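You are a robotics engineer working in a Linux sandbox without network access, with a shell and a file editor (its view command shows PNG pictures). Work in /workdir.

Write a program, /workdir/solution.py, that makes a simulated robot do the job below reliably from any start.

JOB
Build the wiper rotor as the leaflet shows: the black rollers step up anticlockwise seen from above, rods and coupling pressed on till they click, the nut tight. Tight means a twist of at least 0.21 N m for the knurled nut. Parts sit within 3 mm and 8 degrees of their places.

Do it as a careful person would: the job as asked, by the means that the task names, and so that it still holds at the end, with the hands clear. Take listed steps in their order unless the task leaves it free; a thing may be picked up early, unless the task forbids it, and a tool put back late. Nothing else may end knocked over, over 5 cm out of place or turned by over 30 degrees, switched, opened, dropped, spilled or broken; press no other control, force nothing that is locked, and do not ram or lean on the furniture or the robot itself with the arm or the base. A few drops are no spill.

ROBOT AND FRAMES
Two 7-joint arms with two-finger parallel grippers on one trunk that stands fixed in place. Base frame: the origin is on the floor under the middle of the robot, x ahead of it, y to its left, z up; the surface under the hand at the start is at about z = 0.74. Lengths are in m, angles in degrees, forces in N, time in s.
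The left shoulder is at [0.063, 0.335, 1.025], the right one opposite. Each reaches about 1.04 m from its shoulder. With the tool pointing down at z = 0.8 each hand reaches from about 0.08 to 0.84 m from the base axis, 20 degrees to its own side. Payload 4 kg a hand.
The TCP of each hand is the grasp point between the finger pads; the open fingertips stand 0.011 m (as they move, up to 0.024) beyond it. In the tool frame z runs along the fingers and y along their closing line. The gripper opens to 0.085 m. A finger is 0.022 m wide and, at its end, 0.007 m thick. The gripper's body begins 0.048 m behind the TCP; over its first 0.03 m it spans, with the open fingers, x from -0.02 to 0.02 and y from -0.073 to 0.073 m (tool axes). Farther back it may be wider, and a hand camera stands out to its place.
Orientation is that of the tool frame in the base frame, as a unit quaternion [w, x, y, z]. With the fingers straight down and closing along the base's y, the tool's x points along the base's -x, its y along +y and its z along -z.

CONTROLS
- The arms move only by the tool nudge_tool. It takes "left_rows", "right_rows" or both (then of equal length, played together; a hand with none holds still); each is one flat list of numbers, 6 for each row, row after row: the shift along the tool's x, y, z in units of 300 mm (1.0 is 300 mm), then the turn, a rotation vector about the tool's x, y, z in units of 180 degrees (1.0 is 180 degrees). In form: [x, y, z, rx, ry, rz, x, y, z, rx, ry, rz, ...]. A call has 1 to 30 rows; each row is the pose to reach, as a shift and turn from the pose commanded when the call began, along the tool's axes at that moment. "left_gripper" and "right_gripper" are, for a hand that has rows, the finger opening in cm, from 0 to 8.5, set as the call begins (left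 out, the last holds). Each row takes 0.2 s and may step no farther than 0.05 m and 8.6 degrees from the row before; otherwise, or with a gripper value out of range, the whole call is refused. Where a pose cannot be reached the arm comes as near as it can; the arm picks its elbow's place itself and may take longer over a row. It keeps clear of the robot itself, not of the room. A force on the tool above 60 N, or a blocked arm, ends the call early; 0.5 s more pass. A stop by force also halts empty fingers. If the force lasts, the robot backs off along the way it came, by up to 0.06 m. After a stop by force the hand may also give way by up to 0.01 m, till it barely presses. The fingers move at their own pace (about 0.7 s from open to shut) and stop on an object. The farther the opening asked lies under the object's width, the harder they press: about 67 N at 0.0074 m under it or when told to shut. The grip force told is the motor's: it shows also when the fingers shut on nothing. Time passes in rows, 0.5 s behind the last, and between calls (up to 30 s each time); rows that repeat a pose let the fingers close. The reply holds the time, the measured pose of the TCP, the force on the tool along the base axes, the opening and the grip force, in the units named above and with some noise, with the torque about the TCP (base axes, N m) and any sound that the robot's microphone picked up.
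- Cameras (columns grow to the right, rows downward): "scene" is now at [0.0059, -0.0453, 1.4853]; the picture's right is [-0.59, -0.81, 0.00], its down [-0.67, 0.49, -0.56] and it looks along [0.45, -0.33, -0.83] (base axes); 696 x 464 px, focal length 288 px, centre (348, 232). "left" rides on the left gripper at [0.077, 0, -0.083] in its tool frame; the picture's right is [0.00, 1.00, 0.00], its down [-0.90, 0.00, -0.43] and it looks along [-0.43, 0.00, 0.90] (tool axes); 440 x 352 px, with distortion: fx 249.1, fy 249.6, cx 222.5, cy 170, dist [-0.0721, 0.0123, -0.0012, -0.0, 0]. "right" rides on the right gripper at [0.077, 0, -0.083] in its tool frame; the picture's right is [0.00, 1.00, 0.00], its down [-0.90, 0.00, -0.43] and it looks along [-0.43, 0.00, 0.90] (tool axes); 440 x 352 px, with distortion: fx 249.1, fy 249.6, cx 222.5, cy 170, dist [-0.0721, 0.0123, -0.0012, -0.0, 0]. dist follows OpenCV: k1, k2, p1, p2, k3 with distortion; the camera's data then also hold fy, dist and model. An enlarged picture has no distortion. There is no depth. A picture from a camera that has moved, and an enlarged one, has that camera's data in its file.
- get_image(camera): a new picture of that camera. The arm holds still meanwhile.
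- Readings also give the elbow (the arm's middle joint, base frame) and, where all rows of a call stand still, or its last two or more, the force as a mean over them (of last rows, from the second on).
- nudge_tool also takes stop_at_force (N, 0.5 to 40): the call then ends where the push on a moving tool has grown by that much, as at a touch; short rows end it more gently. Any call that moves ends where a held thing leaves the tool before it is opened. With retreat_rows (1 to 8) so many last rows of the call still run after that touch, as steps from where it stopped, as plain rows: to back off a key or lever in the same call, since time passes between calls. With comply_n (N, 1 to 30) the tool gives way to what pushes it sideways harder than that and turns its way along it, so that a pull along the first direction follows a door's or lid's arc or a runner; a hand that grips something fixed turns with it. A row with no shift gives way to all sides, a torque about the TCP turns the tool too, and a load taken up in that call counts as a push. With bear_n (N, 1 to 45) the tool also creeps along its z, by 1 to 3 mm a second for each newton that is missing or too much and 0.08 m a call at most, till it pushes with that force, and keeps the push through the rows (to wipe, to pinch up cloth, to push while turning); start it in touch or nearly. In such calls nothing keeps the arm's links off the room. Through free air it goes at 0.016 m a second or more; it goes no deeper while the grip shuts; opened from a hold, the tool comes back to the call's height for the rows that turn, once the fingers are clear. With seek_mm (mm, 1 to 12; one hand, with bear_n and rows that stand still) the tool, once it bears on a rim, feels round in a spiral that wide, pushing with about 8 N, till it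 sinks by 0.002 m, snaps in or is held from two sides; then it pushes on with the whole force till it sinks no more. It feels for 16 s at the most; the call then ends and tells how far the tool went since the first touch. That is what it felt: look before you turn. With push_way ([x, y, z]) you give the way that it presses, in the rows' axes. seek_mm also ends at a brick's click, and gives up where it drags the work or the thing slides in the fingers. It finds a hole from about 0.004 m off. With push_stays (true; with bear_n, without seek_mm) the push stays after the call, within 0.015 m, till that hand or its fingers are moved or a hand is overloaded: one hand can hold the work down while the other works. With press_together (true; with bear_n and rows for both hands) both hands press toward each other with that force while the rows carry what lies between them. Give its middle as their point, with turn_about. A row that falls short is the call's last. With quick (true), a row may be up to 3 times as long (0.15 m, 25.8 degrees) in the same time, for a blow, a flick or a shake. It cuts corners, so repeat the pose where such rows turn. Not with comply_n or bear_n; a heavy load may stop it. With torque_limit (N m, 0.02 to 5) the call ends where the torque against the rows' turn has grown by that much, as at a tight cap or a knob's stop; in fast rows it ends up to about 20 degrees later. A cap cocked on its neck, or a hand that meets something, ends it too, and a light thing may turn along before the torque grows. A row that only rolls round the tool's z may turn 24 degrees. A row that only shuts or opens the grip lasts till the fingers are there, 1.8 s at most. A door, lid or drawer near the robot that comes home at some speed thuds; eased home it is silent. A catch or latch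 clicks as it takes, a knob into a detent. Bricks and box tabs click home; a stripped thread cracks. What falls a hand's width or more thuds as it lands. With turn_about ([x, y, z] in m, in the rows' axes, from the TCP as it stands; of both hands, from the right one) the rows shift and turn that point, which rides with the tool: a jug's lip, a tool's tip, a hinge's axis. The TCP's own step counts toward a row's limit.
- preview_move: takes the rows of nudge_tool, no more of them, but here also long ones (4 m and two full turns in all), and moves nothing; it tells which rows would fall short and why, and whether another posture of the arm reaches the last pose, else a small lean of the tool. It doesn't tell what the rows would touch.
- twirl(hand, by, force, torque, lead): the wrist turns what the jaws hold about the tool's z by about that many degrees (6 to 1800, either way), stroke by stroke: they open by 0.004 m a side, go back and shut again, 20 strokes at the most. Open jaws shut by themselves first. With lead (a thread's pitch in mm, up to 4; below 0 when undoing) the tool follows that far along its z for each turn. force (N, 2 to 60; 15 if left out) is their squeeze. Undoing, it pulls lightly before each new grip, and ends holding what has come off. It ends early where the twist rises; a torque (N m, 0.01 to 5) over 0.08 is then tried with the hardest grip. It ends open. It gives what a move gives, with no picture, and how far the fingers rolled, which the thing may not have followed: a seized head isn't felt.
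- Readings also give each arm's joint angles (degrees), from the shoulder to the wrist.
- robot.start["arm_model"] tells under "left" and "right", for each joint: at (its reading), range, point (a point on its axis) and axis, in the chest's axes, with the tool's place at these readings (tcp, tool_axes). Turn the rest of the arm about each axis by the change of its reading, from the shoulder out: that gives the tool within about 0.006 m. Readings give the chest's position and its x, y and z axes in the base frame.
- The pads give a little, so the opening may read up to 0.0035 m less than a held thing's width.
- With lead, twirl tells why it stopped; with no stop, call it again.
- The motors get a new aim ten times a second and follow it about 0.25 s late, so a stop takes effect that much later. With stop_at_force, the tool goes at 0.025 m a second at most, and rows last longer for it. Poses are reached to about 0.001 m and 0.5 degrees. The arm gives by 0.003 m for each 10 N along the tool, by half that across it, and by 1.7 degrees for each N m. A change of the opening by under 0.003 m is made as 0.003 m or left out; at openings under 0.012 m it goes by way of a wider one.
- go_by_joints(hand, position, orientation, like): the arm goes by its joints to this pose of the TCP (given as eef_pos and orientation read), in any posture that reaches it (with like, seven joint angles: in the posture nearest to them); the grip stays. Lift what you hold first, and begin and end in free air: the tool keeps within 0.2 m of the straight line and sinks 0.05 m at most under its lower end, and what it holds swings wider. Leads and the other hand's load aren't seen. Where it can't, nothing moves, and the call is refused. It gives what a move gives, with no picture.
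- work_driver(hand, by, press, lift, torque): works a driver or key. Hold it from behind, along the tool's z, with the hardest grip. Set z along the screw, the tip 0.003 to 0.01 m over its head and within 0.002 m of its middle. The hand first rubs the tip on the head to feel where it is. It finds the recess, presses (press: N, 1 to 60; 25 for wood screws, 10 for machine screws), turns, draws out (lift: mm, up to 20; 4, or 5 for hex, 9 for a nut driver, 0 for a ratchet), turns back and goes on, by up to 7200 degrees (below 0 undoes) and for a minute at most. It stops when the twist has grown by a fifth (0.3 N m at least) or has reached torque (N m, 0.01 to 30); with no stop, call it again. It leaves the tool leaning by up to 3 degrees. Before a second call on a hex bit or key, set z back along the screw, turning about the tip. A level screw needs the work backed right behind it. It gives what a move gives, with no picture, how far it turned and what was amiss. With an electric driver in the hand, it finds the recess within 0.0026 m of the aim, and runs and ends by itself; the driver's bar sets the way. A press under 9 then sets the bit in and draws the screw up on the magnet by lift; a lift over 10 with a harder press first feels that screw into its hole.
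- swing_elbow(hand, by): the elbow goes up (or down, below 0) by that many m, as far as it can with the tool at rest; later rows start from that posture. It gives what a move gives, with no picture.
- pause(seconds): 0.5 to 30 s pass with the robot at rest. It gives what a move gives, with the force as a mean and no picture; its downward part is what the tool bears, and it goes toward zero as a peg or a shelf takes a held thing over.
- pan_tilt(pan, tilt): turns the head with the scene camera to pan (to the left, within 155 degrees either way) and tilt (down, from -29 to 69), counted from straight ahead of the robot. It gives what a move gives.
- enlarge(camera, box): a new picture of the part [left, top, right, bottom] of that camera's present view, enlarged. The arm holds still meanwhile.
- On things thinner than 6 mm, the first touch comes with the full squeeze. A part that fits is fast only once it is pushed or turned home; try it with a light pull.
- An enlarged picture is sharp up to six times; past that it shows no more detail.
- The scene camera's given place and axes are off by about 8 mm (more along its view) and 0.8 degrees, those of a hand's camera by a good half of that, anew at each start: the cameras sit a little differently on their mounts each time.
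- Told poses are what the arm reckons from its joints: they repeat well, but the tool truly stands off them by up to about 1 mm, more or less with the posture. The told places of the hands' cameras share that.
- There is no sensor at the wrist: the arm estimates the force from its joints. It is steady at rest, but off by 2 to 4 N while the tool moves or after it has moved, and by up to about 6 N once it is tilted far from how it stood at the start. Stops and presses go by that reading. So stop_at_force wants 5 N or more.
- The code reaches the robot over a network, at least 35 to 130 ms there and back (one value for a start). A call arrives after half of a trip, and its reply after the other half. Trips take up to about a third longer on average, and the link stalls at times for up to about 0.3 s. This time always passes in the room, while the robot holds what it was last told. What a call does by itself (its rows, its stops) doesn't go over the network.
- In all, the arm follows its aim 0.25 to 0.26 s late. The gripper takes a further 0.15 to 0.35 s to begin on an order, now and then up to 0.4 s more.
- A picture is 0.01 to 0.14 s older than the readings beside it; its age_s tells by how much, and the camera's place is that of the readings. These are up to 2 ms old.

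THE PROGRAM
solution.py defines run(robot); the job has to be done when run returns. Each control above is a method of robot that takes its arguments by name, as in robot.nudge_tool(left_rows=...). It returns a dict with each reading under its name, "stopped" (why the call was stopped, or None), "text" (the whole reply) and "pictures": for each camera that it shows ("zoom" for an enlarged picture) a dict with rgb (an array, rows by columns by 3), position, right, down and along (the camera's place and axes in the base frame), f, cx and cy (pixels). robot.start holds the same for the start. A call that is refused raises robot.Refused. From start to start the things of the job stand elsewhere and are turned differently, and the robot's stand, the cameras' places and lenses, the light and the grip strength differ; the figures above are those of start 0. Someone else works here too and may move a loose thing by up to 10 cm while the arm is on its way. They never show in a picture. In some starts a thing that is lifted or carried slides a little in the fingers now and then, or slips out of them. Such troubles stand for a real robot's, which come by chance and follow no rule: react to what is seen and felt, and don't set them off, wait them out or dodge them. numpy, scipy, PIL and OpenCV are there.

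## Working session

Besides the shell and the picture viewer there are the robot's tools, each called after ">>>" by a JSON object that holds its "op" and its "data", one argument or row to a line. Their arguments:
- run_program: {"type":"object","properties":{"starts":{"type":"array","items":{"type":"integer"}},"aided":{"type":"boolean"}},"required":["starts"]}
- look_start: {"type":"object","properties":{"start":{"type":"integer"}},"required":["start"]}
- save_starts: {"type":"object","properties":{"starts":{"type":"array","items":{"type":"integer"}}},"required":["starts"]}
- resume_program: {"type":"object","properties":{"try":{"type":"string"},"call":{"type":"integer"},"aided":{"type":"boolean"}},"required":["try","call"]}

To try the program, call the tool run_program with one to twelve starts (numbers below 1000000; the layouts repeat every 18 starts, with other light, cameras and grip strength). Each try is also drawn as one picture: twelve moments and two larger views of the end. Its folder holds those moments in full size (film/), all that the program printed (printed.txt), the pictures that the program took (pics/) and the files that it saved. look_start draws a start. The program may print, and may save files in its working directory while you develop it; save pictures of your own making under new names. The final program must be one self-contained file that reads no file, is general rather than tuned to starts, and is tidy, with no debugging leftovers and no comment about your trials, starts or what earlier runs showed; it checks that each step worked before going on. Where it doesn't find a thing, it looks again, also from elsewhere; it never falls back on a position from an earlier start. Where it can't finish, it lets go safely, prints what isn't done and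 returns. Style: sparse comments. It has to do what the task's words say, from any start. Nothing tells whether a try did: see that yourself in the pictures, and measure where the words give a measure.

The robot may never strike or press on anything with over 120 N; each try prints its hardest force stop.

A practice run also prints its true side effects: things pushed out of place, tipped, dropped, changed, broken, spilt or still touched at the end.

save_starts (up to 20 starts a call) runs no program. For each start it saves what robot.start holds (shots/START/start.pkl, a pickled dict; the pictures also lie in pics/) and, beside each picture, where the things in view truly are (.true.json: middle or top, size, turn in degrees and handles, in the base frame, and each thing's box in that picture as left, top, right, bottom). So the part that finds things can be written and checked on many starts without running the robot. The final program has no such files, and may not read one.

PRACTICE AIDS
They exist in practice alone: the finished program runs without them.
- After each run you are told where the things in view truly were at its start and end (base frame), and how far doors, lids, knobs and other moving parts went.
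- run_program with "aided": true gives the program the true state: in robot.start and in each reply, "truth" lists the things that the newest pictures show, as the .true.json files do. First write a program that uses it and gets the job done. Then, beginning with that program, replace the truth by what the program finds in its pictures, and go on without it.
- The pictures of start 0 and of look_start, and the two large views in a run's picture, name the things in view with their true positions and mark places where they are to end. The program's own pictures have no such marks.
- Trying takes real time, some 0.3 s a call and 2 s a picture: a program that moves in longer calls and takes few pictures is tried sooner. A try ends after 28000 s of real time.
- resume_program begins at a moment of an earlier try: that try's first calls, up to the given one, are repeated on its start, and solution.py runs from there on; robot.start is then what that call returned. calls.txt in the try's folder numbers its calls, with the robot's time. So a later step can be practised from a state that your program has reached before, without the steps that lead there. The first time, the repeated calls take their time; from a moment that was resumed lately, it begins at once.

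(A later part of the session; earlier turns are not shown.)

```bash
cd /workdir; cat src/f_job.py
```

```text
# ---------------------------------------------------------------- the job

HOVER = 22.0
DRAG = 30.0
TIGHT = 0.21
TRIM_SPREAD = vec(3.5, 3.5, 6, 0.5, 0.5, 0.5)
SCANS = [[(320, -170), (470, -170), (620, -170)],
         [(600, 30), (450, 30), (300, 30), (300, -330), (450, -330), (600, -330)]]


class Seat:
    """A place on the rotor: where the part's foot ends, and the height at which it first engages."""

    def __init__(self, name, kind, foot, entry):
        self.name, self.kind, self.foot, self.entry = name, kind, foot, entry
        self.rise = entry - foot[2]


def seats():
    """All the seats, in the leaflet's order; the sockets are counted anticlockwise."""
    rod_top = ROD_FOOT + ROD.height
    out = [Seat(f'guide rod {name}', ROD, s + ROD_FOOT * UP, SOCKET_TOP) for name, s in zip('ABC', SOCKETS)]
    out += [Seat(f'thrust ring on rod {name}', RING, s + SOCKET_TOP * UP, rod_top) for name, s in zip('ABC', SOCKETS)]
    stacks = [SOCKET_TOP + RING.height] * 3
    for layer in range(3):
        for k, (name, s) in enumerate(zip('ABC', SOCKETS)):
            kind = BLACK if k == layer else WHITE
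            out.append(Seat(f'{kind.label} in layer {layer + 1} of rod {name}', kind, s + stacks[k] * UP, rod_top))
            stacks[k] += kind.height
    height = SHOULDER
    for kind in (SPIDER, DISH, NUT):
        out.append(Seat(kind.label, kind, height * UP, SHAFT_TOP))
        height += kind.height
    return out + [Seat(COUPLING.label, COUPLING, COUPLING_FOOT * UP, SHAFT_TOP)]


class Strokes:
    """Turns the nut clockwise in strokes; between them the fingers go back open."""

    def __init__(self, job, seat):
        self.job, self.hand, self.seat = job, job.hand, seat
        self.tilt, self.first, self.length = job.plan_strokes(seat)
        self.foot, self.turned = job.rotor(seat.foot), 0.0

    def pose(self, push=0.0):
        height = max(0.0, RUN_DOWN - self.job.wound) * THREAD_PITCH / 360
        return grasp_pose(NUT, self.foot + (height - push) * UP, self.first - self.turned, self.tilt)

    def follow(self, rows, **options):
        if self.hand.play(rows, onward=True, **options):
            raise Trouble('a stroke on the nut was cut short')

    def release(self):
        for _ in range(2):
            if self.hand.opening < NUT.width + 6:
                self.follow([self.pose()] * 3, grip=NUT.width + 10)

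    def take(self):
        self.release()
        self.foot, self.turned = self.job.rotor(self.seat.foot), 0.0
        self.follow(eased(sweep(self.hand.aim, self.pose())))
        self.hand.grip(0)
        if abs(self.hand.opening - NUT.width) > 4:
            self.hand.grip(NUT.width + 10)
            raise Trouble('the fingers did not close on the nut')

    def turn(self, by, push):
        """Turns on, aiming push mm too low so as to bear down; returns the twist that is felt."""
        if not 0 < self.turned <= self.length - by + 0.1:
            self.take()
        rows, count = [], int(np.ceil(by / 8))
        for _ in range(count):
            self.turned += by / count
            self.job.wound += by / count
            rows.append(self.pose(push))
        self.follow(rows)
        return self.hand.torque[2]


class Job:
    def __init__(self, robot):
        self.robot = robot
        self.hand, self.spare = Hand(robot, 'right'), Hand(robot, 'left')
        self.rotor = self.rack = self.leaflet = None
        self.held = None      # its pose is in the tool's frame
        self.parts, self.fitted = [], []
        self.done = 0
        self.slot = None      # where the last rod stood
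        self.lost = None      # the spot over which a part last slipped out
        self.upset = False    # whether anything may have fallen over
        self.missed = []      # tool poses that did not work out
        self.bumps = []       # where the fingertips came down on something unknown
        self.wound = 0.0      # how far the nut has been turned

    # -- what is where

    def built(self, without=None):
        shapes = [seat.kind.shape.at(*seat.foot) for seat in self.fitted if seat is not without]
        return sum(shapes, DISC + BOSSES + SHAFT)

    def screens(self, without=None):
        out = [(self.built(without), self.rotor)] if self.rotor else []
        out += [(RACK, self.rack)] if self.rack else []
        return out + ([(self.held.kind.shape, self.hand.tool * self.held.pose)] if self.held else [])

    def cloud(self, without=None):
        out = [np.zeros((0, 3))] + self.bumps + [part.points for part in self.parts if part is not without]
        if self.rotor:
            out.append(self.rotor(self.built().tops()))
        if self.rack:
            out += [self.rack(RACK.tops()), self.rack(LOGGER), self.leaflet(LEAFLET)]
        return np.vstack(out)

    def wall(self):
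        return self.rack.p[1] + WALL if self.rack else -480.0

    def boxes(self, grip=None):
        """The room that the hand takes with what it holds, now and at the opening grip."""
        boxes = gripper_boxes(self.hand.opening)
        if grip:
            boxes = np.concatenate([boxes, gripper_boxes(grip)[7:]])
        if self.held:
            points = self.held.pose(self.held.kind.hull)
            boxes = np.concatenate([boxes, [(points.min(0), points.max(0))]])
        return boxes

    def left_over(self, kind):
        return kind.count - sum(seat.kind is kind for seat in self.fitted) - bool(self.held and self.held.kind is kind)

    # -- getting about

    def above_shaft(self, tool):
        least = BENCH + SHAFT_TOP + 14 + extent(tool.R, gripper_boxes(self.hand.opening))[2]
        return tool.shifted(UP * max(0.0, least - tool.p[2]))

    def travel(self, goal, grip=None, high=False):
        """Up, over everything and down; if high, the whole way lies above the shaft, wherever the rotor may be now."""
        hand = self.hand
        room = self.boxes(grip), self.cloud(), self.wall(), self.above_shaft(goal).p[2] if high else 0
        first, *poses = route(hand.tool, goal, *room)
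        stopped = None
        if norm(first.p - hand.tool.p) > 3 or abs((grip or hand.opening) - hand.opening) > 3:
            stopped = hand.go(first, 0.8, grip=grip)
        while poses and not stopped:
            last = longest_leg(hand, poses, *room)
            try:
                stopped = hand.jump(poses[last])
            except self.robot.Refused:
                last = min(last, 5)
                stopped = hand.play(eased([hand.tool] + poses[:last + 1], 0.8))
                hand.raise_elbow(self.wall())
            del poses[:last + 1]
        if not stopped and (norm(goal.p - hand.tool.p) > 6 or norm(turn_of(goal.R.T @ hand.tool.R)) > 2):
            stopped = hand.go(goal, 0.8)
        if stopped:
            raise Trouble('the move was cut short')
        if norm(hand.tool.p - goal.p) > 8 or norm(turn_of(goal.R.T @ hand.tool.R)) > 8:
            self.missed.append(goal)
            raise Trouble('the hand fell short of its goal')

    def carry(self, goal):
        """Keeps the held part low over the mat until it is near the rotor."""
        away = (self.hand.tool.p - self.rotor.p) * (1, 1, 0)
        height = 50 + extent(goal.R, self.boxes())[2]
        low = Pose(self.rotor.p + away * min(1, 215 / norm(away)) + height * UP, goal.R)
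        cost, short = self.crowding(low, self.boxes(), self.cloud(), 0)
        if cost < np.inf and not short and self.hand.tool.p[2] < low.p[2] + 20:
            self.travel(low)
        self.travel(goal, high=True)

    def lift(self, height):
        self.hand.go(within_reach(self.hand.tool.shifted(height * UP)), 0.5)

    def crowding(self, tool, boxes, cloud, rise, spare=3):
        """The cost of a tool pose that is reached from rise above, and how far short of it the hand has to stop."""
        cost = strain(tool, spare) + strain(tool.shifted(rise * UP), spare)
        if cost == np.inf or tool.p[1] - extent(tool.R, boxes)[1] < self.wall() + spare - 3:
            return np.inf, 0.0
        cost += sum(8 for pose in self.missed if norm(pose.p - tool.p) < 120 and norm(pose.R - tool.R) < 0.6)
        short, roomy = (max(0.0, lowest(tool, boxes, cloud, margin) - tool.p[2]) for margin in (3, 9))
        return cost + short / 25 + min(roomy - short, 25) / 10, short

    def viewpoint(self, target, distance, roll, tilt):
        """A tool pose above the shaft's height from which the camera looks at target, or None."""
        R = tool_axes(outward(target) + roll, tilt)
        tool = within_reach(self.above_shaft(Pose(target - distance * R @ MOUNT.R[:, 2] - R @ MOUNT.p, R)))
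        cost, short = self.crowding(tool, self.boxes(), self.cloud(), 0)
        return tool if cost < 7 and not short else None

    # -- looking round

    def survey(self, spots):
        views = []
        for x, y in spots:
            self.travel(within_reach(Pose((x, y, BENCH + 380), tool_axes(180, -8))), None if self.held else 85)
            views += [self.hand.snap(box) for box in ([0, 0, 250, 200], [190, 0, 440, 200])]
        return views

    def find_rotor(self, views):
        support, pose = max((sight_rotor(view, self.built()) for view in views), key=lambda f: f[0])
        if support > 0.5:
            self.rotor = upright(pose.p, self.rotor.yaw + wrap(pose.yaw - self.rotor.yaw, 120)) if self.rotor else pose
        return support > 0.5

    def find_rack(self, views):
        score, pose = max((sight_rack(view) for view in views), key=lambda f: f[0])
        if score > 0.55:
            self.rack, self.leaflet = pose, sight_leaflet(views, pose)
        return score > 0.55

    def measure_rotor(self, play, turns, least=0.5):
        """The rotor's pose as seen from where the hand is, or None; play is how far the camera may be off."""
        built, screens = self.built(), self.screens()[1:]
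        view = self.hand.look(self.rotor(DISC.tops()), 8 + 3 * play)
        ray, step = self.rotor.p - view.eye.p, 0.7 + play / 10
        shifts = np.vstack([level_grid(5 + 2 * play, step) + 3 * k * ray / norm(ray) for k in range(1 - play, play)])
        for yaws in turns:
            pose = view.search(built, [self.rotor * upright((0, 0, 0), yaw) for yaw in yaws], shifts, step, screens)
            pose = fit([view], built, pose, (3, 3, play, 0, 0, 2), screens=screens)
            if view.support(built, pose, screens) > least and view.support(marks(built), pose, screens) > 0.4:
                return view, pose
        return None

    def see_rotor(self, play=1):
        sighting = self.measure_rotor(play, ([0], range(-30, 31, 2)))
        if sighting:
            return sighting
        if self.find_rotor([self.hand.snap([0, 0, *FRAME])]) or any(self.find_rotor(self.survey(s)) for s in SCANS):
            raise Trouble('the rotor is not where it was')
        raise GiveUp('the rotor cannot be found')

    def take_stock(self, views):
        """Lists the loose parts that stand on the mat; returns whether all were seen."""
        kinds = [kind for kind in LOOSE if self.left_over(kind)]
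        sightings = [(part, view) for view in views for part in sight_parts(view, kinds) if self.on_mat(part)]
        self.parts = [part for part in self.parts if part.kind is ROD and not part.rest]
        for part in sorted(distinct(sightings, self.screens()), key=lambda p: -p.merit):
            if self.upset or self.missing(part.kind, 0) > 0:
                self.parts.append(part)
        return not any(self.missing(kind) > 0 for kind in kinds)

    def on_mat(self, part):
        return self.leaflet.local(part.middle)[:2].min() < 0

    def missing(self, kind, merit=0.57):
        return self.left_over(kind) - sum(part.kind is kind and part.merit > merit for part in self.parts)

    def look_round(self):
        """Finds the rotor and the loose parts anew; what may have fallen is looked at closely."""
        known, views = [part for part in self.parts if not part.rest], []
        for spots in SCANS:
            views += self.survey(spots)
            self.find_rotor(views)
            if self.take_stock(views) and not self.upset:
                return
        seen, self.parts = self.parts, []
        for part in seen:
            stayed = any(old.kind is part.kind and norm(old.middle - part.middle) < 8 for old in known)
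            if part.merit > 0.57 and (stayed or not self.upset) or part.kind is SPIDER:
                self.parts.append(part)
        if self.missing(ROD) > 0 and self.sighted(ROD, upright(self.slot), self.screens()):
            self.enter(Part(ROD, upright(self.slot)))
        for kind in [ROD] + LOOSE:
            if self.missing(kind) > 0 and kind.body:
                self.search(kind, views, [part for part in seen if part.kind is kind and part not in self.parts])

    def enter(self, part):
        if part and all(norm(part.middle - other.middle) > 12 for other in self.parts):
            self.parts.append(part)

    def guesses(self, kind, views, standing):
        """Whatever looks like a missing part of this kind, the likeliest first."""
        def doubt(part):
            at = self.rack.local(part.middle)
            outside = ((at < WORK_AREA[0]) | (at > WORK_AREA[1])).any()
            return 0.4 * outside + 0.5 * (abs(at[1] - TAPE) < 12 and kind.colour is YELLOW)

        screens = self.screens() + [part.screen for part in self.parts]
        fallen = [(p, view) for view in views for p in sight_fallen(view, kind, screens) if self.on_mat(p)]
        found = distinct(fallen, screens * (kind is not ROD))
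        if kind is not ROD:
            found += [p for view in views for p in blotches(view, kind, screens) if self.on_mat(p) and not doubt(p)]
        elif self.lost is not None:
            found.append(Part(ROD, upright(self.lost), 0.6))
        return sorted(found + standing, key=lambda part: doubt(part) - part.merit)

    def search(self, kind, views, standing):
        tried = []
        for guess in self.guesses(kind, views, standing):
            if self.missing(kind) > 0 and len(tried) < 8 and all(norm(guess.middle - p) > 20 for p in tried):
                part = self.examine(guess)
                tried.append((part or guess).middle)
                self.enter(part)
        for part in standing:
            if self.missing(kind, 0) > 0 and not (kind.keyed and self.upset):
                self.enter(part)

    def examine(self, part):
        """The part as it rests, from close looks from several sides; None if it isn't there."""
        screens, views, rolls = self.screens() + [p.screen for p in self.parts if p is not part], [], []
        for roll in (0, -70, 70, -35, 35, -110, 110, -145, 145):
            places = [self.viewpoint(part.middle, 250, roll, tilt) for tilt in (10, -5, -25)]
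            places = [p for p in places if p and not screened(screens, part.middle[None], p(MOUNT.p))[0]]
            if places and len(views) < 3 and all(abs(roll - other) > 60 for other in rolls):
                self.travel(places[0], high=True)
                views.append(self.hand.look(part.points, 25))
< truncated lines 308-576 >
...r p.rest)), key=apart):
            other = other if other is part or other.standing else self.review(other)
            grip = other and self.choose_shift(other)
            if grip:
                tool, gap, other.pose = grip
                self.pick(other, tool, gap)
                self.put_down((90,) if other.kind is ROD else (0, 90, 180))
                return True
        return (part.kind is not ROD or part.rest) and self.drag(part)

    def drag(self, part):
        """Draws a part that cannot be gripped out from where it is; returns whether there is a way to."""
        hand, path = self.hand, self.choose_drag(part)
        if not path:
            return False
        start, end = path
        hand.grip(0)
        self.travel(start.shifted(30 * UP))
        hand.go(start.shifted(-9 * UP), stop_at_force=6)
        press = (max(hand.tool.p[2], start.p[2]) - 4 - start.p[2]) * UP
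        hand.play(eased([hand.tool, start.shifted(press), end.shifted(press)], 0.15))
        self.lift(40)
        part.pose, self.upset, self.bumps = part.pose.shifted(0.7 * (end.p - start.p)), True, []
        self.review(part)
        return True

    def pick(self, part, tool, gap=GAP):
        """Takes the part with the tool at about that pose, and lifts it."""
        hand, kind = self.hand, part.kind
        width = kind.width_at(tool.inverse() * part.pose)
        depth = part.points[:, 2].max() - tool((0, 0, tip_reach(width)))[2]
        self.travel(tool.shifted(UP * (depth + 25)), grip=width + gap)
        if part.standing:
            tool = tool.shifted(self.pinpoint(part))
            hand.go(tool.shifted(UP * (depth + 5)))
        hand.go(tool, stop_at_force=9)
        if hand.tool.p[2] < tool.p[2] + 2.5:
            hand.grip(0)
        else:
            half = hand.opening / 2 + 4
            self.bumps += [hand.tool((0, y, tip_reach(hand.opening) - 3)) for y in (-half, half)]
        self.parts.remove(part)
        if not width - 4.5 < hand.opening < width + 2.5:
            hand.grip(width + gap)
            self.lift(50)
            self.parts += [part] * (kind is ROD and part.standing)
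            self.missed.append(tool)
            self.upset = True
            self.look_round()
            raise Trouble(f'the fingers did not get hold of the {kind.label}')
        hand.heard, self.bumps, grip = '', [], hand.tool.inverse() * part.pose
        self.held = Part(kind, grip.shifted((0, -grip(kind.height / 2 * UP)[1], 0)), merit=part.standing)
        self.lift(45 if kind is ROD else 25)
        self.confirm_hold()

    def pinpoint(self, part):
        """Measures a standing part from close above; returns how far off it was thought to be."""
        kind, shape, before = part.kind, part.kind.shape, part.pose
        screens, tops = self.screens(), before(shape.tops())
        view = self.hand.look(np.vstack([tops, tops - min(60, kind.height) * UP]), 16)
        pose = view.search(shape, [upright(before.p, before.yaw)], level_grid(10, 0.7), 0.7, screens)
        pose = fit([view], shape, pose, (2, 2, 0.7, 0, 0, 4), screens=screens)
        if view.support(shape, pose, screens) < (0.58 if has_colour(view, kind, pose) else 0.8):
            self.parts.remove(part)
            self.look_round()
            raise Trouble(f'the {kind.label} is not where it was')
        part.pose = pose if kind is SPIDER else upright(pose.p, self.hand.tool.yaw + 180)
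        if kind is ROD:
            self.slot = pose.p
        return pose.p - before.p

    def put_down(self, rests=(0, 90, 180)):
        """Leaves the held part on a free spot, in the first of the rests that the grip allows."""
        hand, kind = self.hand, self.held.kind
        for rest in rests:
            racked = kind is ROD and rest == 0
            tool = self.choose_slot(self.held.pose) if racked else self.choose_landing(rest)
            if tool:
                break
        else:
            raise GiveUp(f'there is no place for the {kind.label}')
        self.travel(tool.shifted(UP * (25 + RACK_TOP * racked)))
        hand.go(tool, stop_at_force=6)
        if racked and hand.tool.p[2] > tool.p[2] + 15:
            hand.bear(8, seek_mm=4)
        self.confirm_hold()
        left = Part(kind, hand.tool * self.held.pose)
        yaw = bearing(left.pose.R[:, 2]) if rest else left.pose.yaw
        hand.let_go(kind.width_at(self.held.pose) + GAP)
        self.held, self.upset = None, True
        self.parts.append(Part(kind, kind.at_rest(vec(*left.middle[:2], BENCH), yaw, rest)))
        self.lift(50)

    def holding(self):
        return self.hand.opening > self.held.kind.width_at(self.held.pose) - 5

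    def confirm_hold(self):
        if not self.holding():
            raise Trouble(f'the {self.held.kind.label} has left the fingers')

    def see_held(self, widely=False):
        """Measures how the part sits in the fingers; returns how well the picture bears that out."""
        kind, shape = self.held.kind, self.held.kind.shape
        view = self.hand.look((self.hand.tool * self.held.pose)(kind.hull), 22 if widely else 12)
        last = view.tool * self.held.pose
        spread = (2, 2, 2, 3, 3, 4) if kind is SPIDER else (2, 0.5, 2, 0.5, 3, 0)
        pose = fit([view], shape, last, spread)
        if widely:
            pivot, needed = view.tool((0, 0, 12)), view.support(shape, pose) + 0.05
            turned = [Pose(pivot, turn(a * view.tool.R[:, 1])) * last.shifted(-pivot) for a in np.arange(-24, 25, 1.5)]
            for across in (0, -4, 4):
                shifts = grid(last.R[:, 2], view.tool.R[:, 1], 24, 1, 0.5) + across * view.tool.R[:, 0]
                other = fit([view], shape, view.search(shape, turned, shifts, 0.7), spread)
                if view.support(shape, other) > needed:
                    pose, needed = other, view.support(shape, other) + 0.05
        support = view.support(shape, pose)
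        if support > (0.45 if widely else 0.72):
            self.held.pose = view.tool.inverse() * pose
        return support

    def inspect(self):
        """Measures the held part beside the rotor, with the mat behind it."""
        tool = self.hand.tool
        asides = [within_reach(tool.shifted(120 * heading(bearing(tool.R[:, 1]) + a))) for a in (0, 180, -40, 220)]
        for aside in sorted(asides, key=lambda t: round(self.crowding(t, self.boxes(), self.cloud(), 0)[0] / 3, 0))[:2]:
            self.travel(aside, high=True)
            if self.see_held(widely=True) > 0.45:
                return
        raise Trouble(f'the {self.held.kind.label} cannot be made out in the fingers')

    # -- fitting

    def gap(self, seat):
        """How far the held part's foot is above its seat."""
        return self.rotor.local(self.hand.tool(self.held.pose.p))[2] - seat.foot[2]

    def line_up(self, seat):
        """Brings the held part to just above where it engages; returns its yaw there and how far it will slide."""
        inspected = False
        for _ in range(5):
            cost, yaw, short = self.placing(self.held.pose, seat, self.cloud(), spare=0)
            if cost == np.inf:
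                self.put_down()
                raise Trouble(f'the {seat.kind.label} cannot be fitted with this grip')
            planned = self.seated(seat, yaw, self.held.pose, seat.rise + HOVER)
            self.carry(within_reach(self.above_shaft(planned)))
            self.rotor = self.see_rotor()[1]
            if not inspected and (self.held.merit < 1 or self.see_held() <= 0.72):
                self.inspect()
                inspected = True
                continue
            change = planned.inverse() * self.seated(seat, yaw, self.held.pose, seat.rise + HOVER)
            if norm(change.p) < 5 and norm(turn_of(change.R)) < 3:
                goal = self.seated(seat, yaw, self.held.pose, seat.rise + 4)
                self.hand.play(eased([self.hand.tool, goal.shifted(12 * UP), goal], 0.5))
                self.confirm_hold()
                return yaw, short
        raise Trouble(f'the {seat.kind.label} keeps shifting in the fingers')

    def insert(self, seat):
        """Lowers the held part onto the rotor; rods and coupling are pressed till they click."""
        hand, kind = self.hand, seat.kind
        yaw, short = self.line_up(seat)
        self.held.merit = 0
        goal = self.seated(seat, yaw, self.held.pose, short or -4)
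        engaged = max(short + 3, {ROD: 8, SPIDER: 7, NUT: 14, COUPLING: 10}.get(kind, seat.rise - 12))
        for _ in range(2):
            if self.gap(seat) > engaged:
                hand.go(goal, stop_at_force=7)
        if kind is COUPLING:
            self.press(kind, 10)
        if self.gap(seat) > engaged:
            hand.bear(8, seek_mm=4)
        self.confirm_hold()
        if self.gap(seat) > engaged:
            hand.unload()
            self.lift(seat.rise + HOVER + 10 - self.gap(seat))
            raise Trouble(f'the {kind.label} did not go on')
        if kind is ROD:
            self.press_home(kind)
        hand.let_go(kind.width + 10)
        self.held = None
        self.fitted.append(seat)

    def press(self, kind, force):
        """Bears down; the coupling, which jams under a plain push, is twisted to and fro meanwhile."""
        twists = (-6, -12, -6, 0, 6, 12, 6, 0) * (kind is COUPLING)
        self.hand.bear(force, [upright(self.rotor.p, a) * self.hand.tool.shifted(-self.rotor.p) for a in twists])

    def press_home(self, kind):
        """Presses harder and harder, unless the fingers slide; returns whether it clicked."""
        start = self.hand.tool.p[2]
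        for force in (14, 19, 25, 31, 38, 44):
            if not self.clicked() and self.hand.tool.p[2] > start - (7 if self.held else 14):
                self.press(kind, force)
        return self.clicked()

    def clicked(self):
        return 'snap' in self.hand.heard or 'click' in self.hand.heard

    def press_top(self, seat):
        """Presses on the part's top with the shut fingertips, which cannot slip as the pads may."""
        hand, kind = self.hand, seat.kind
        touch = self.choose_press(seat)
        self.withdraw()
        hand.grip(0)
        self.travel(touch.shifted(20 * UP))
        hand.go(touch, stop_at_force=7)
        clicked = self.press_home(kind)
        hand.unload()
        self.lift(30)
        hand.grip(kind.width + 20)
        if not clicked:
            raise Trouble(f'the {kind.label} did not click')

    def rotor_spin(self):
        """How far the rotor has been turned clockwise since it was last measured."""
        before, sighting = self.rotor, self.measure_rotor(1, [range(-30, 5, 2)], 0.62)
        if sighting:
            self.rotor = sighting[1]
        return wrap(before.yaw - self.rotor.yaw)

    def tighten(self, seat):
        """Turns the nut till it takes the rotor, pressed onto the mat, along or the pads slip on it."""
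        self.withdraw()
        strokes = Strokes(self, seat)
        self.travel(strokes.pose(-35), grip=NUT.width + 10)
        self.rotor, self.hand.aim = self.see_rotor()[1], self.hand.tool
        idle, twists, dragging, twist = [], [], [], 0.0
        while self.wound + strokes.length < RUN_DOWN - 250:
            idle.append(strokes.turn(strokes.length, 2))
            if self.rotor_spin() > 20:
                break
        while twist < 1.2 * TIGHT and self.wound < RUN_DOWN + 1500 and len(dragging) < 8:
            twists.append(strokes.turn(10, min(6 + 1.5 * len(dragging), 12)) - np.median(idle or [0]))
            if self.rotor_spin() > 3:
                dragging.append(twists[-1])
            twist = max(np.mean(dragging[-3:]) if len(dragging) > 1 else 0,
                        np.mean(twists[-6:]) if len(twists) > 5 else 0)
        strokes.release()
        strokes.follow(eased([self.hand.aim, strokes.pose(-12)]))
        if twist < TIGHT:
            raise GiveUp('the nut does not come tight')
        print(f'The nut took a twist of about {twist:.2f} N m.')

    def withdraw(self):
        if self.hand.gripping:
            self.hand.let_go(self.hand.opening + 10)
        fingers = gripper_boxes(self.hand.opening)[7:11]
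        fingers[:, 0, 1] = fingers[:, 0, 1].min()
        self.lift(max(25.0, lowest(self.hand.tool, fingers, self.cloud(), 8) - self.hand.tool.p[2]))

    def check(self, seat):
        if self.sighted(seat.kind, self.rotor * upright(seat.foot), self.screens(without=seat)):
            return
        self.fitted.remove(seat)
        self.upset = True
        self.look_round()
        if self.missing(seat.kind) <= 0:
            raise Trouble(f'the {seat.kind.label} is not on its seat')
        print(f'{seat.name}: it went on, but cannot be made out')
        self.fitted.append(seat)

    def trace_loss(self, seat):
        """Finds a part that has slipped out; over its seat it may have slid into place."""
        kind, pose = seat.kind, self.rotor * upright(seat.foot)
        self.lost = vec(*self.hand.tool(self.held.pose.p)[:2], BENCH)
        self.held, self.upset = None, True
        self.hand.grip(kind.width + 10)
        if norm((self.lost - pose.p)[:2]) < 40:
            self.fitted.append(seat)
            self.withdraw()
            if self.sighted(kind, pose, self.screens(without=seat), {ROD: 6, NUT: 14, COUPLING: 6}.get(kind, 0)):
                return
            self.fitted.remove(seat)
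        self.look_round()

    def fit_part(self, seat):
        if self.held and not self.holding():
            self.trace_loss(seat)
        if seat not in self.fitted:
            if not self.held:
                self.fetch(seat)
            self.insert(seat)
        if seat.kind is NUT:
            self.tighten(seat)
        if seat.kind in (ROD, COUPLING) and not self.clicked():
            self.press_top(seat)
        self.withdraw()
        self.check(seat)

    # -- the whole job

    def insist(self, name, step, *arguments):
        for _ in range(10):
            try:
                return step(*arguments)
            except (Trouble, self.robot.Refused) as trouble:
                print(f'{name}: {trouble}')
        raise GiveUp(f'{name} keeps failing')

    def stand_back(self):
        """Puts down whatever is held and takes the hand out of the way."""
        if self.held and self.holding():
            self.put_down()
        self.held = None
        self.withdraw()
        self.travel(within_reach(self.above_shaft(self.hand.tool).shifted(60 * UP)), grip=85)

    def build(self):
        self.prepare()
        for seat in seats():
            self.insist(seat.name, self.fit_part, seat)
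            self.done += 1


def run(robot):
    job = Job(robot)
    try:
        job.build()
        print('The rotor is built.')
    except Exception as reason:
        print(f'Stopped: {reason}. Not done:', ', '.join(seat.name for seat in seats()[job.done:]))
    try:
        job.stand_back()
    except Exception as reason:
        print(f'The hand stays where it is: {reason}.')
```

```bash
cd /workdir; sed -n 305,580p src/f_job.py
```

```text
            if places and len(views) < 3 and all(abs(roll - other) > 60 for other in rolls):
                self.travel(places[0], high=True)
                views.append(self.hand.look(part.points, 25))
                rolls.append(roll)
        found = identify(views, part, screens) if views else None
        return found and Part(part.kind, found.pose)

    def sighted(self, kind, pose, screens, rise=0):
        """Whether such a part stands at pose, or up to rise higher; it is looked for from several sides if need be."""
        shape = kind.shape
        if kind not in (ROD, COUPLING):
            shape = Shape(shape.rims[:2], cores=shape.walls + shape.cores)
        tops = pose(circle(0, 0, kind.height + rise + 1, kind.width / 2, 12)[0])
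        places = [self.hand.tool] * (norm((self.hand.tool.p - pose.p)[:2]) < 70)
        places += [self.viewpoint(tops.mean(0), 230, roll, -5) for roll in (0, -50, -100, 50, 100, -140)]
        for place in [p for p in places if p and screened(screens, tops, p(MOUNT.p)).mean() < 0.45][:3]:
            if place is not self.hand.tool:
                self.travel(place, high=True)
            view = self.hand.look(tops, 16 + rise)
            near = view.search(shape, [pose], np.arange(rise + 1)[:, None] * UP, 1, screens)
            found = fit([view], shape, near, (0.7, 0.7, 3, 0, 0, 0), screens=screens)
            level = abs(found.p[2] - near.p[2]) < 6
            if level and view.support(shape, found, screens) > 0.55 and has_colour(view, kind, found):
                return True
        return False

    def calibrate(self):
        """Finds how the camera sits on its mount from pictures of the rotor's disc."""
        sightings = []
        for roll, tilt in ((-100, -20), (-50, 8), (0, -28), (50, 8), (100, -20),
                           (20, -10), (-30, -15), (-70, 0), (-130, 0)):
            goal = self.viewpoint(self.rotor.p + 12 * UP, 320, roll, tilt)
            if goal and len(sightings) < 5:
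                self.travel(goal, high=True)
                sightings.append(self.see_rotor(8))
        if len(sightings) < 2:
            raise GiveUp('the rotor is out of reach')
        views, poses = zip(*sightings)

        def misfit(x):
            gaps = [view.told.varied(x[:6])(view.eye.local(pose.p)) - x[6:] for view, pose in zip(views, poses)]
            return np.r_[2 * np.ravel(gaps), x[:6] / TRIM_SPREAD, x[8] - BENCH]

        x = least_squares(misfit, np.r_[np.zeros(6), self.rotor.p]).x
        rotor, trim = fit(views, self.built(), upright(x[6:], poses[0].yaw), (5, 5, 1, 0, 0, 3),
                          trim=x[:6], trim_spread=TRIM_SPREAD)
        if min(view.support(self.built(), rotor) for view in views) < 0.6:
            self.rotor = poses[-1]
            raise Trouble('the pictures of the rotor do not agree')
        self.rotor, self.hand.trim = rotor, trim

    def prepare(self):
        self.spare.go(Pose((400, 400, BENCH + 380), tool_axes(30)))
        home = Pose((430, -170, BENCH + 380), tool_axes(190, -8))
        try:
            self.hand.jump(home)
        except self.robot.Refused:
            self.travel(home, high=True)
        views = []
        for spots in SCANS:
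            views += self.survey(spots)
            if self.find_rotor(views) and self.find_rack(views):
                break
        else:
            raise GiveUp('the rotor or the rod rack cannot be found')
        self.parts = [Part(ROD, upright(self.rack(slot))) for slot in RACK_SLOTS]
        first = self.rotor
        self.insist('calibrating the camera', self.calibrate)
        for view in views:
            view.eye = view.told.varied(self.hand.trim)
        self.find_rack(views)
        self.parts = [Part(ROD, upright(self.rack(slot))) for slot in RACK_SLOTS]
        self.slot = self.parts[0].pose.p
        if norm(self.rotor.p - first.p) > 20 or not self.take_stock(views):
            self.look_round()

    # -- choosing grips

    def seated(self, seat, yaw, grip, rise=0.0):
        return self.rotor * upright(seat.foot + rise * UP, yaw) * grip.inverse()

    def placing(self, grip, seat, cloud, spare=3):
        """For a part held at grip: the cost of the best way onto its seat, its yaw there and how far it slides."""
        kind = seat.kind
        boxes, built = gripper_boxes(kind.width + 10), self.built()
        rise = seat.rise + HOVER
        heights = (seat.rise + 2, rise + kind.height / 2, rise + kind.height, kind.height + 2)
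        watched = np.vstack([circle(*(seat.foot + z * UP), 9, 4)[0] for z in heights])
        options = [(np.inf, 0, 0.0)]
        for yaw in range(0, 360, 120 if kind is SPIDER else 10 if spare else 5):
            tool = self.seated(seat, yaw, grip)
            cost, short = self.crowding(tool, boxes, cloud, rise, spare)
            if cost < np.inf and tool.lean > 137 and short <= kind.slide * (1 if spare else 1.1):
                eye = self.rotor.local(tool(MOUNT.p)) + rise * UP
                cost += 10 * built.hides(watched, eye).mean()
                if kind is ROD:
                    cost += 0.6 * (1 - np.cos(np.radians(bearing(eye - seat.foot) - bearing(seat.foot))))
                options.append((cost, yaw, short))
        return min(options)

    def plan_strokes(self, seat):
        """The tilt, first yaw and length of the strokes that turn the nut."""
        foot, boxes, cloud = self.rotor(seat.foot), gripper_boxes(NUT.width + 10), self.cloud()
        yaws, options = outward(foot) + np.arange(150, -151, -10), [(np.inf, 0, 0, 0)]
        for tilt in TILTS[:9]:
            costs = [self.crowding(grasp_pose(NUT, foot, yaw, tilt), boxes, cloud, 35) for yaw in yaws]
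            costs = [np.inf if short else cost for cost, short in costs]
            options += [(max(costs[i:i + n + 1]) + abs(tilt) / 6 + 36 / n, tilt, yaws[i], 10 * n)
                        for n in (4, 6, 8, 10, 12) for i in range(len(yaws) - n)]
        if min(options)[0] == np.inf:
            raise GiveUp('there is no room to turn the nut')
        return min(options)[1:]

    def choose_grasp(self, part, seat):
        """The cost and tool pose of the grip that best suits both the part's place and its seat."""
        kind, cloud, built = part.kind, self.cloud(without=part), self.built()
        boxes, top = open_boxes(kind.width), self.rotor.local(part.pose.p + kind.height * UP)[None]
        best = (np.inf, None)
        for tilt in TILTS:
            onward = None
            for yaw in YAWS if abs(tilt) / 12 < best[0] else ():
                tool = grasp_pose(kind, part.pose.p, yaw, tilt)
                cost, short = self.crowding(tool, boxes, cloud, 55)
                cost += abs(tilt) / 12 + 0.1 * (tilt > 0)
                if short > 0 or cost >= best[0]:
                    continue
                cost += 3 * built.hides(top, self.rotor.local(tool(MOUNT.p) + 45 * UP))[0]
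                if onward is None or kind is SPIDER:
                    onward = self.placing(tool.inverse() * part.pose, seat, cloud)[0]
                best = min(best, (cost + onward, tool), key=price)
        return best

    def choose_turn(self, part, seat):
        """For a fallen part: the cost and tool pose of a grip that lets it be turned a quarter, and its pose."""
        kind, cloud, options = part.kind, self.cloud(without=part), [(np.inf, None, None)]
        for way in [part] if kind.keyed else [part, part.reversed()]:
            for yaw in bearing(way.pose.R[:, 2]) + vec(0, 180) if part.rest == 90 else range(0, 360, 20):
                for tilt in LEANS:
                    tool = fallen_grasp(way, yaw, tilt)
                    cost, short = self.crowding(tool, open_boxes(kind.width), cloud, 55)
                    if cost == np.inf or short:
                        continue
                    grip, onward = tool.inverse() * way.pose, np.inf
                    if kind is not ROD:
                        onward = min([c for c, _ in landings(kind, grip, part.rest - 90)], default=np.inf)
                    elif tilt < -45 and grip.R[0, 2] < 0:
                        onward = min(self.placing(grip, seat, cloud)[0], 10 if self.choose_slot(grip) else np.inf)
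                    options.append((cost + abs(tilt) / 15 + onward, tool, way.pose))
        return min(options, key=price)

    def choose_shift(self, part):
        """The tool pose, gap and part's pose of the best grip that gets at the part, if narrowly; or None."""
        cloud, best = self.cloud(without=part), (np.inf, None)
        for first, tool, gap, pose in any_grips(part):
            if first < best[0]:
                boxes = open_boxes(part.kind.width_at(tool.inverse() * pose), gap) + [[1.5], [-1.5]]
                cost, short = self.crowding(tool, boxes, cloud, 55)
                best = min(best, (np.inf if short else first + cost, (tool, gap, pose)), key=price)
        return best[1]

    def choose_drag(self, part):
        """The tool poses between which the shut fingertips, set on the part's top, draw it into the open; or None."""
        points, cloud, best = part.points, self.cloud(without=part), (np.inf, None)
        top = points[points[:, 2] > points[:, 2].max() - 1].mean(0)
        beside = cloud[cloud[:, 2] > points[:, 2].min() + 4]
        boxes = gripper_boxes(0) + [[2], [-2]]

        def room(way):
            path = part.middle + np.linspace(5, DRAG, 6)[:, None] * way
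            return np.minimum(distance(path, beside), path[:, 1] - self.wall() + 10).mean()

        way = max(map(heading, YAWS), key=room)
        for ahead, side, tilt, yaw in product((0, 0.3 * part.kind.width), (0, -20, 20), range(-45, 46, 15), YAWS):
            R, cost = tool_axes(yaw, tilt) @ turn([side, 0, 0]), ahead + abs(side) / 10 + abs(tilt) / 30
            start = Pose(top + ahead * way - R @ (11 * np.sign(tilt), 7 * np.sign(side), tip_reach(0)), R)
            path = start, start.shifted(DRAG * way)
            for tool in path:
                more, short = self.crowding(tool, boxes, cloud, 30, spare=0) if cost < best[0] else (0, 0)
                cost += np.inf if short else more
            best = min(best, (cost, path), key=price)
        return best[1]

    def choose_landing(self, rest):
        """The tool pose that leaves the held part on a free spot in that rest, handy for the next grip; or None."""
        kind, grip, cloud = self.held.kind, self.held.pose, self.cloud()
        boxes, spots = open_boxes(kind.width_at(grip)), self.rack(SPOTS)
        room = distance(spots, cloud) - kind.width / 2
        costs = np.linalg.norm(spots - self.hand.tool.p, axis=1) / 200 + np.maximum(0, 60 - room) / 20
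        best = (np.inf, None)
        for first, landing in landings(kind, grip, rest)[:3]:
            for i in np.argsort(costs):
                for yaw in range(0, 360, 20) if room[i] > 20 and first + costs[i] < best[0] else ():
                    tool = upright(spots[i], yaw) * landing
                    part = Part(kind, tool * grip)
                    cost, short = self.crowding(tool, boxes, cloud, 55)
                    cost += first + costs[i]
                    if short or cost >= best[0] or distance(part.points, cloud).min() < 20:
                        continue
                    if rest:
                        way = bearing(part.pose.R[:, 2])
                        grips = [(way, -55)] + [(way + 180, 30)] * (kind is not ROD)
                        onward = [self.crowding(fallen_grasp(part, *g), boxes, cloud, 55) for g in grips]
                        cost += min([c for c, short in onward if not short], default=20)
                    best = min(best, (cost, tool), key=price)
        return best[1]

    def choose_press(self, seat):
        """The tool pose, as upright as may be, with the shut fingertips on top of the fitted part."""
        top, cloud, options = self.rotor(seat.foot + seat.kind.height * UP), self.cloud(), []
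        for tilt, yaw in product(TILTS, YAWS):
            R = tool_axes(yaw, tilt)
            tool = Pose(top - R @ (11 * np.sign(tilt) * (seat.kind is COUPLING), 0, tip_reach(0)), R)
            cost, short = self.crowding(tool.shifted(10 * UP), gripper_boxes(0), cloud, 10, spare=0)
            options.append((cost + short + abs(tilt) / 6 + norm(R - self.hand.tool.R), tool))
        return min(options, key=price)[1]

    def choose_slot(self, grip):
        """The tool pose that stands a rod held at grip back in the rack, or None."""
        tools, cloud = [upright(self.slot, yaw) * grip.inverse() for yaw in YAWS], self.cloud()
        costs = [self.crowding(tool, open_boxes(ROD.width), cloud, 55) for tool in tools]
        costs = [np.inf if short or grip.lean < 137 else cost for cost, short in costs]
        return tools[np.argmin(costs)] if min(costs) < np.inf else None

    # -- picking

    def fetch(self, seat):
        """Picks up a part for the seat; one that has fallen over or is hemmed in is seen to first."""
        looked = False
        for _ in range(10):
            parts = sorted((p for p in self.parts if p.kind is seat.kind), key=lambda p: norm(p.pose.p - self.rotor.p))
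            best = (np.inf,)
            for part in parts:
                if part.standing and best[0] > 6:
                    best = min(best, (*self.choose_grasp(part, seat), part), key=price)
            if best[0] < np.inf:
                return self.pick(best[2], best[1])
            if not any(self.make_room(part) if part.standing else self.turn_over(part, seat) for part in parts):
                if looked:
                    break
                self.look_round()
                looked = True
            if self.held:
                return
        raise Trouble(f'no {seat.kind.label} is to be had')

    def review(self, part):
        """Takes a close look at a listed part; returns its new entry, or None if it isn't there."""
        found = self.examine(part)
        self.parts.remove(part)
        self.parts += [found] * bool(found)
        return found

    def turn_over(self, fallen, seat):
        """Turns a fallen part a quarter towards standing (a rod stays in the hand); returns whether it could."""
        part = self.review(fallen)
        if not part or part.standing:
            return bool(part)
        cost, tool, pose = self.choose_turn(part, seat)
        if cost == np.inf or part.askew:
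            return self.make_room(part)
        part.pose = pose
        self.pick(part, tool)
        if part.kind is not ROD:
            self.put_down((part.rest - 90, part.rest))
        return True

    def make_room(self, part):
        """Moves the part, or else a neighbour that hems it in, to a freer spot; returns whether any could be moved."""
        def apart(other):
            return -1 if other is part else distance(other.points, part.points).min()

        for other in sorted((p for p in self.parts if apart(p) < 60 and (p.kind is not ROD or p.rest)), key=apart):
            other = other if other is part or other.standing else self.review(other)
            grip = other and self.choose_shift(other)
            if grip:
                tool, gap, other.pose = grip
```

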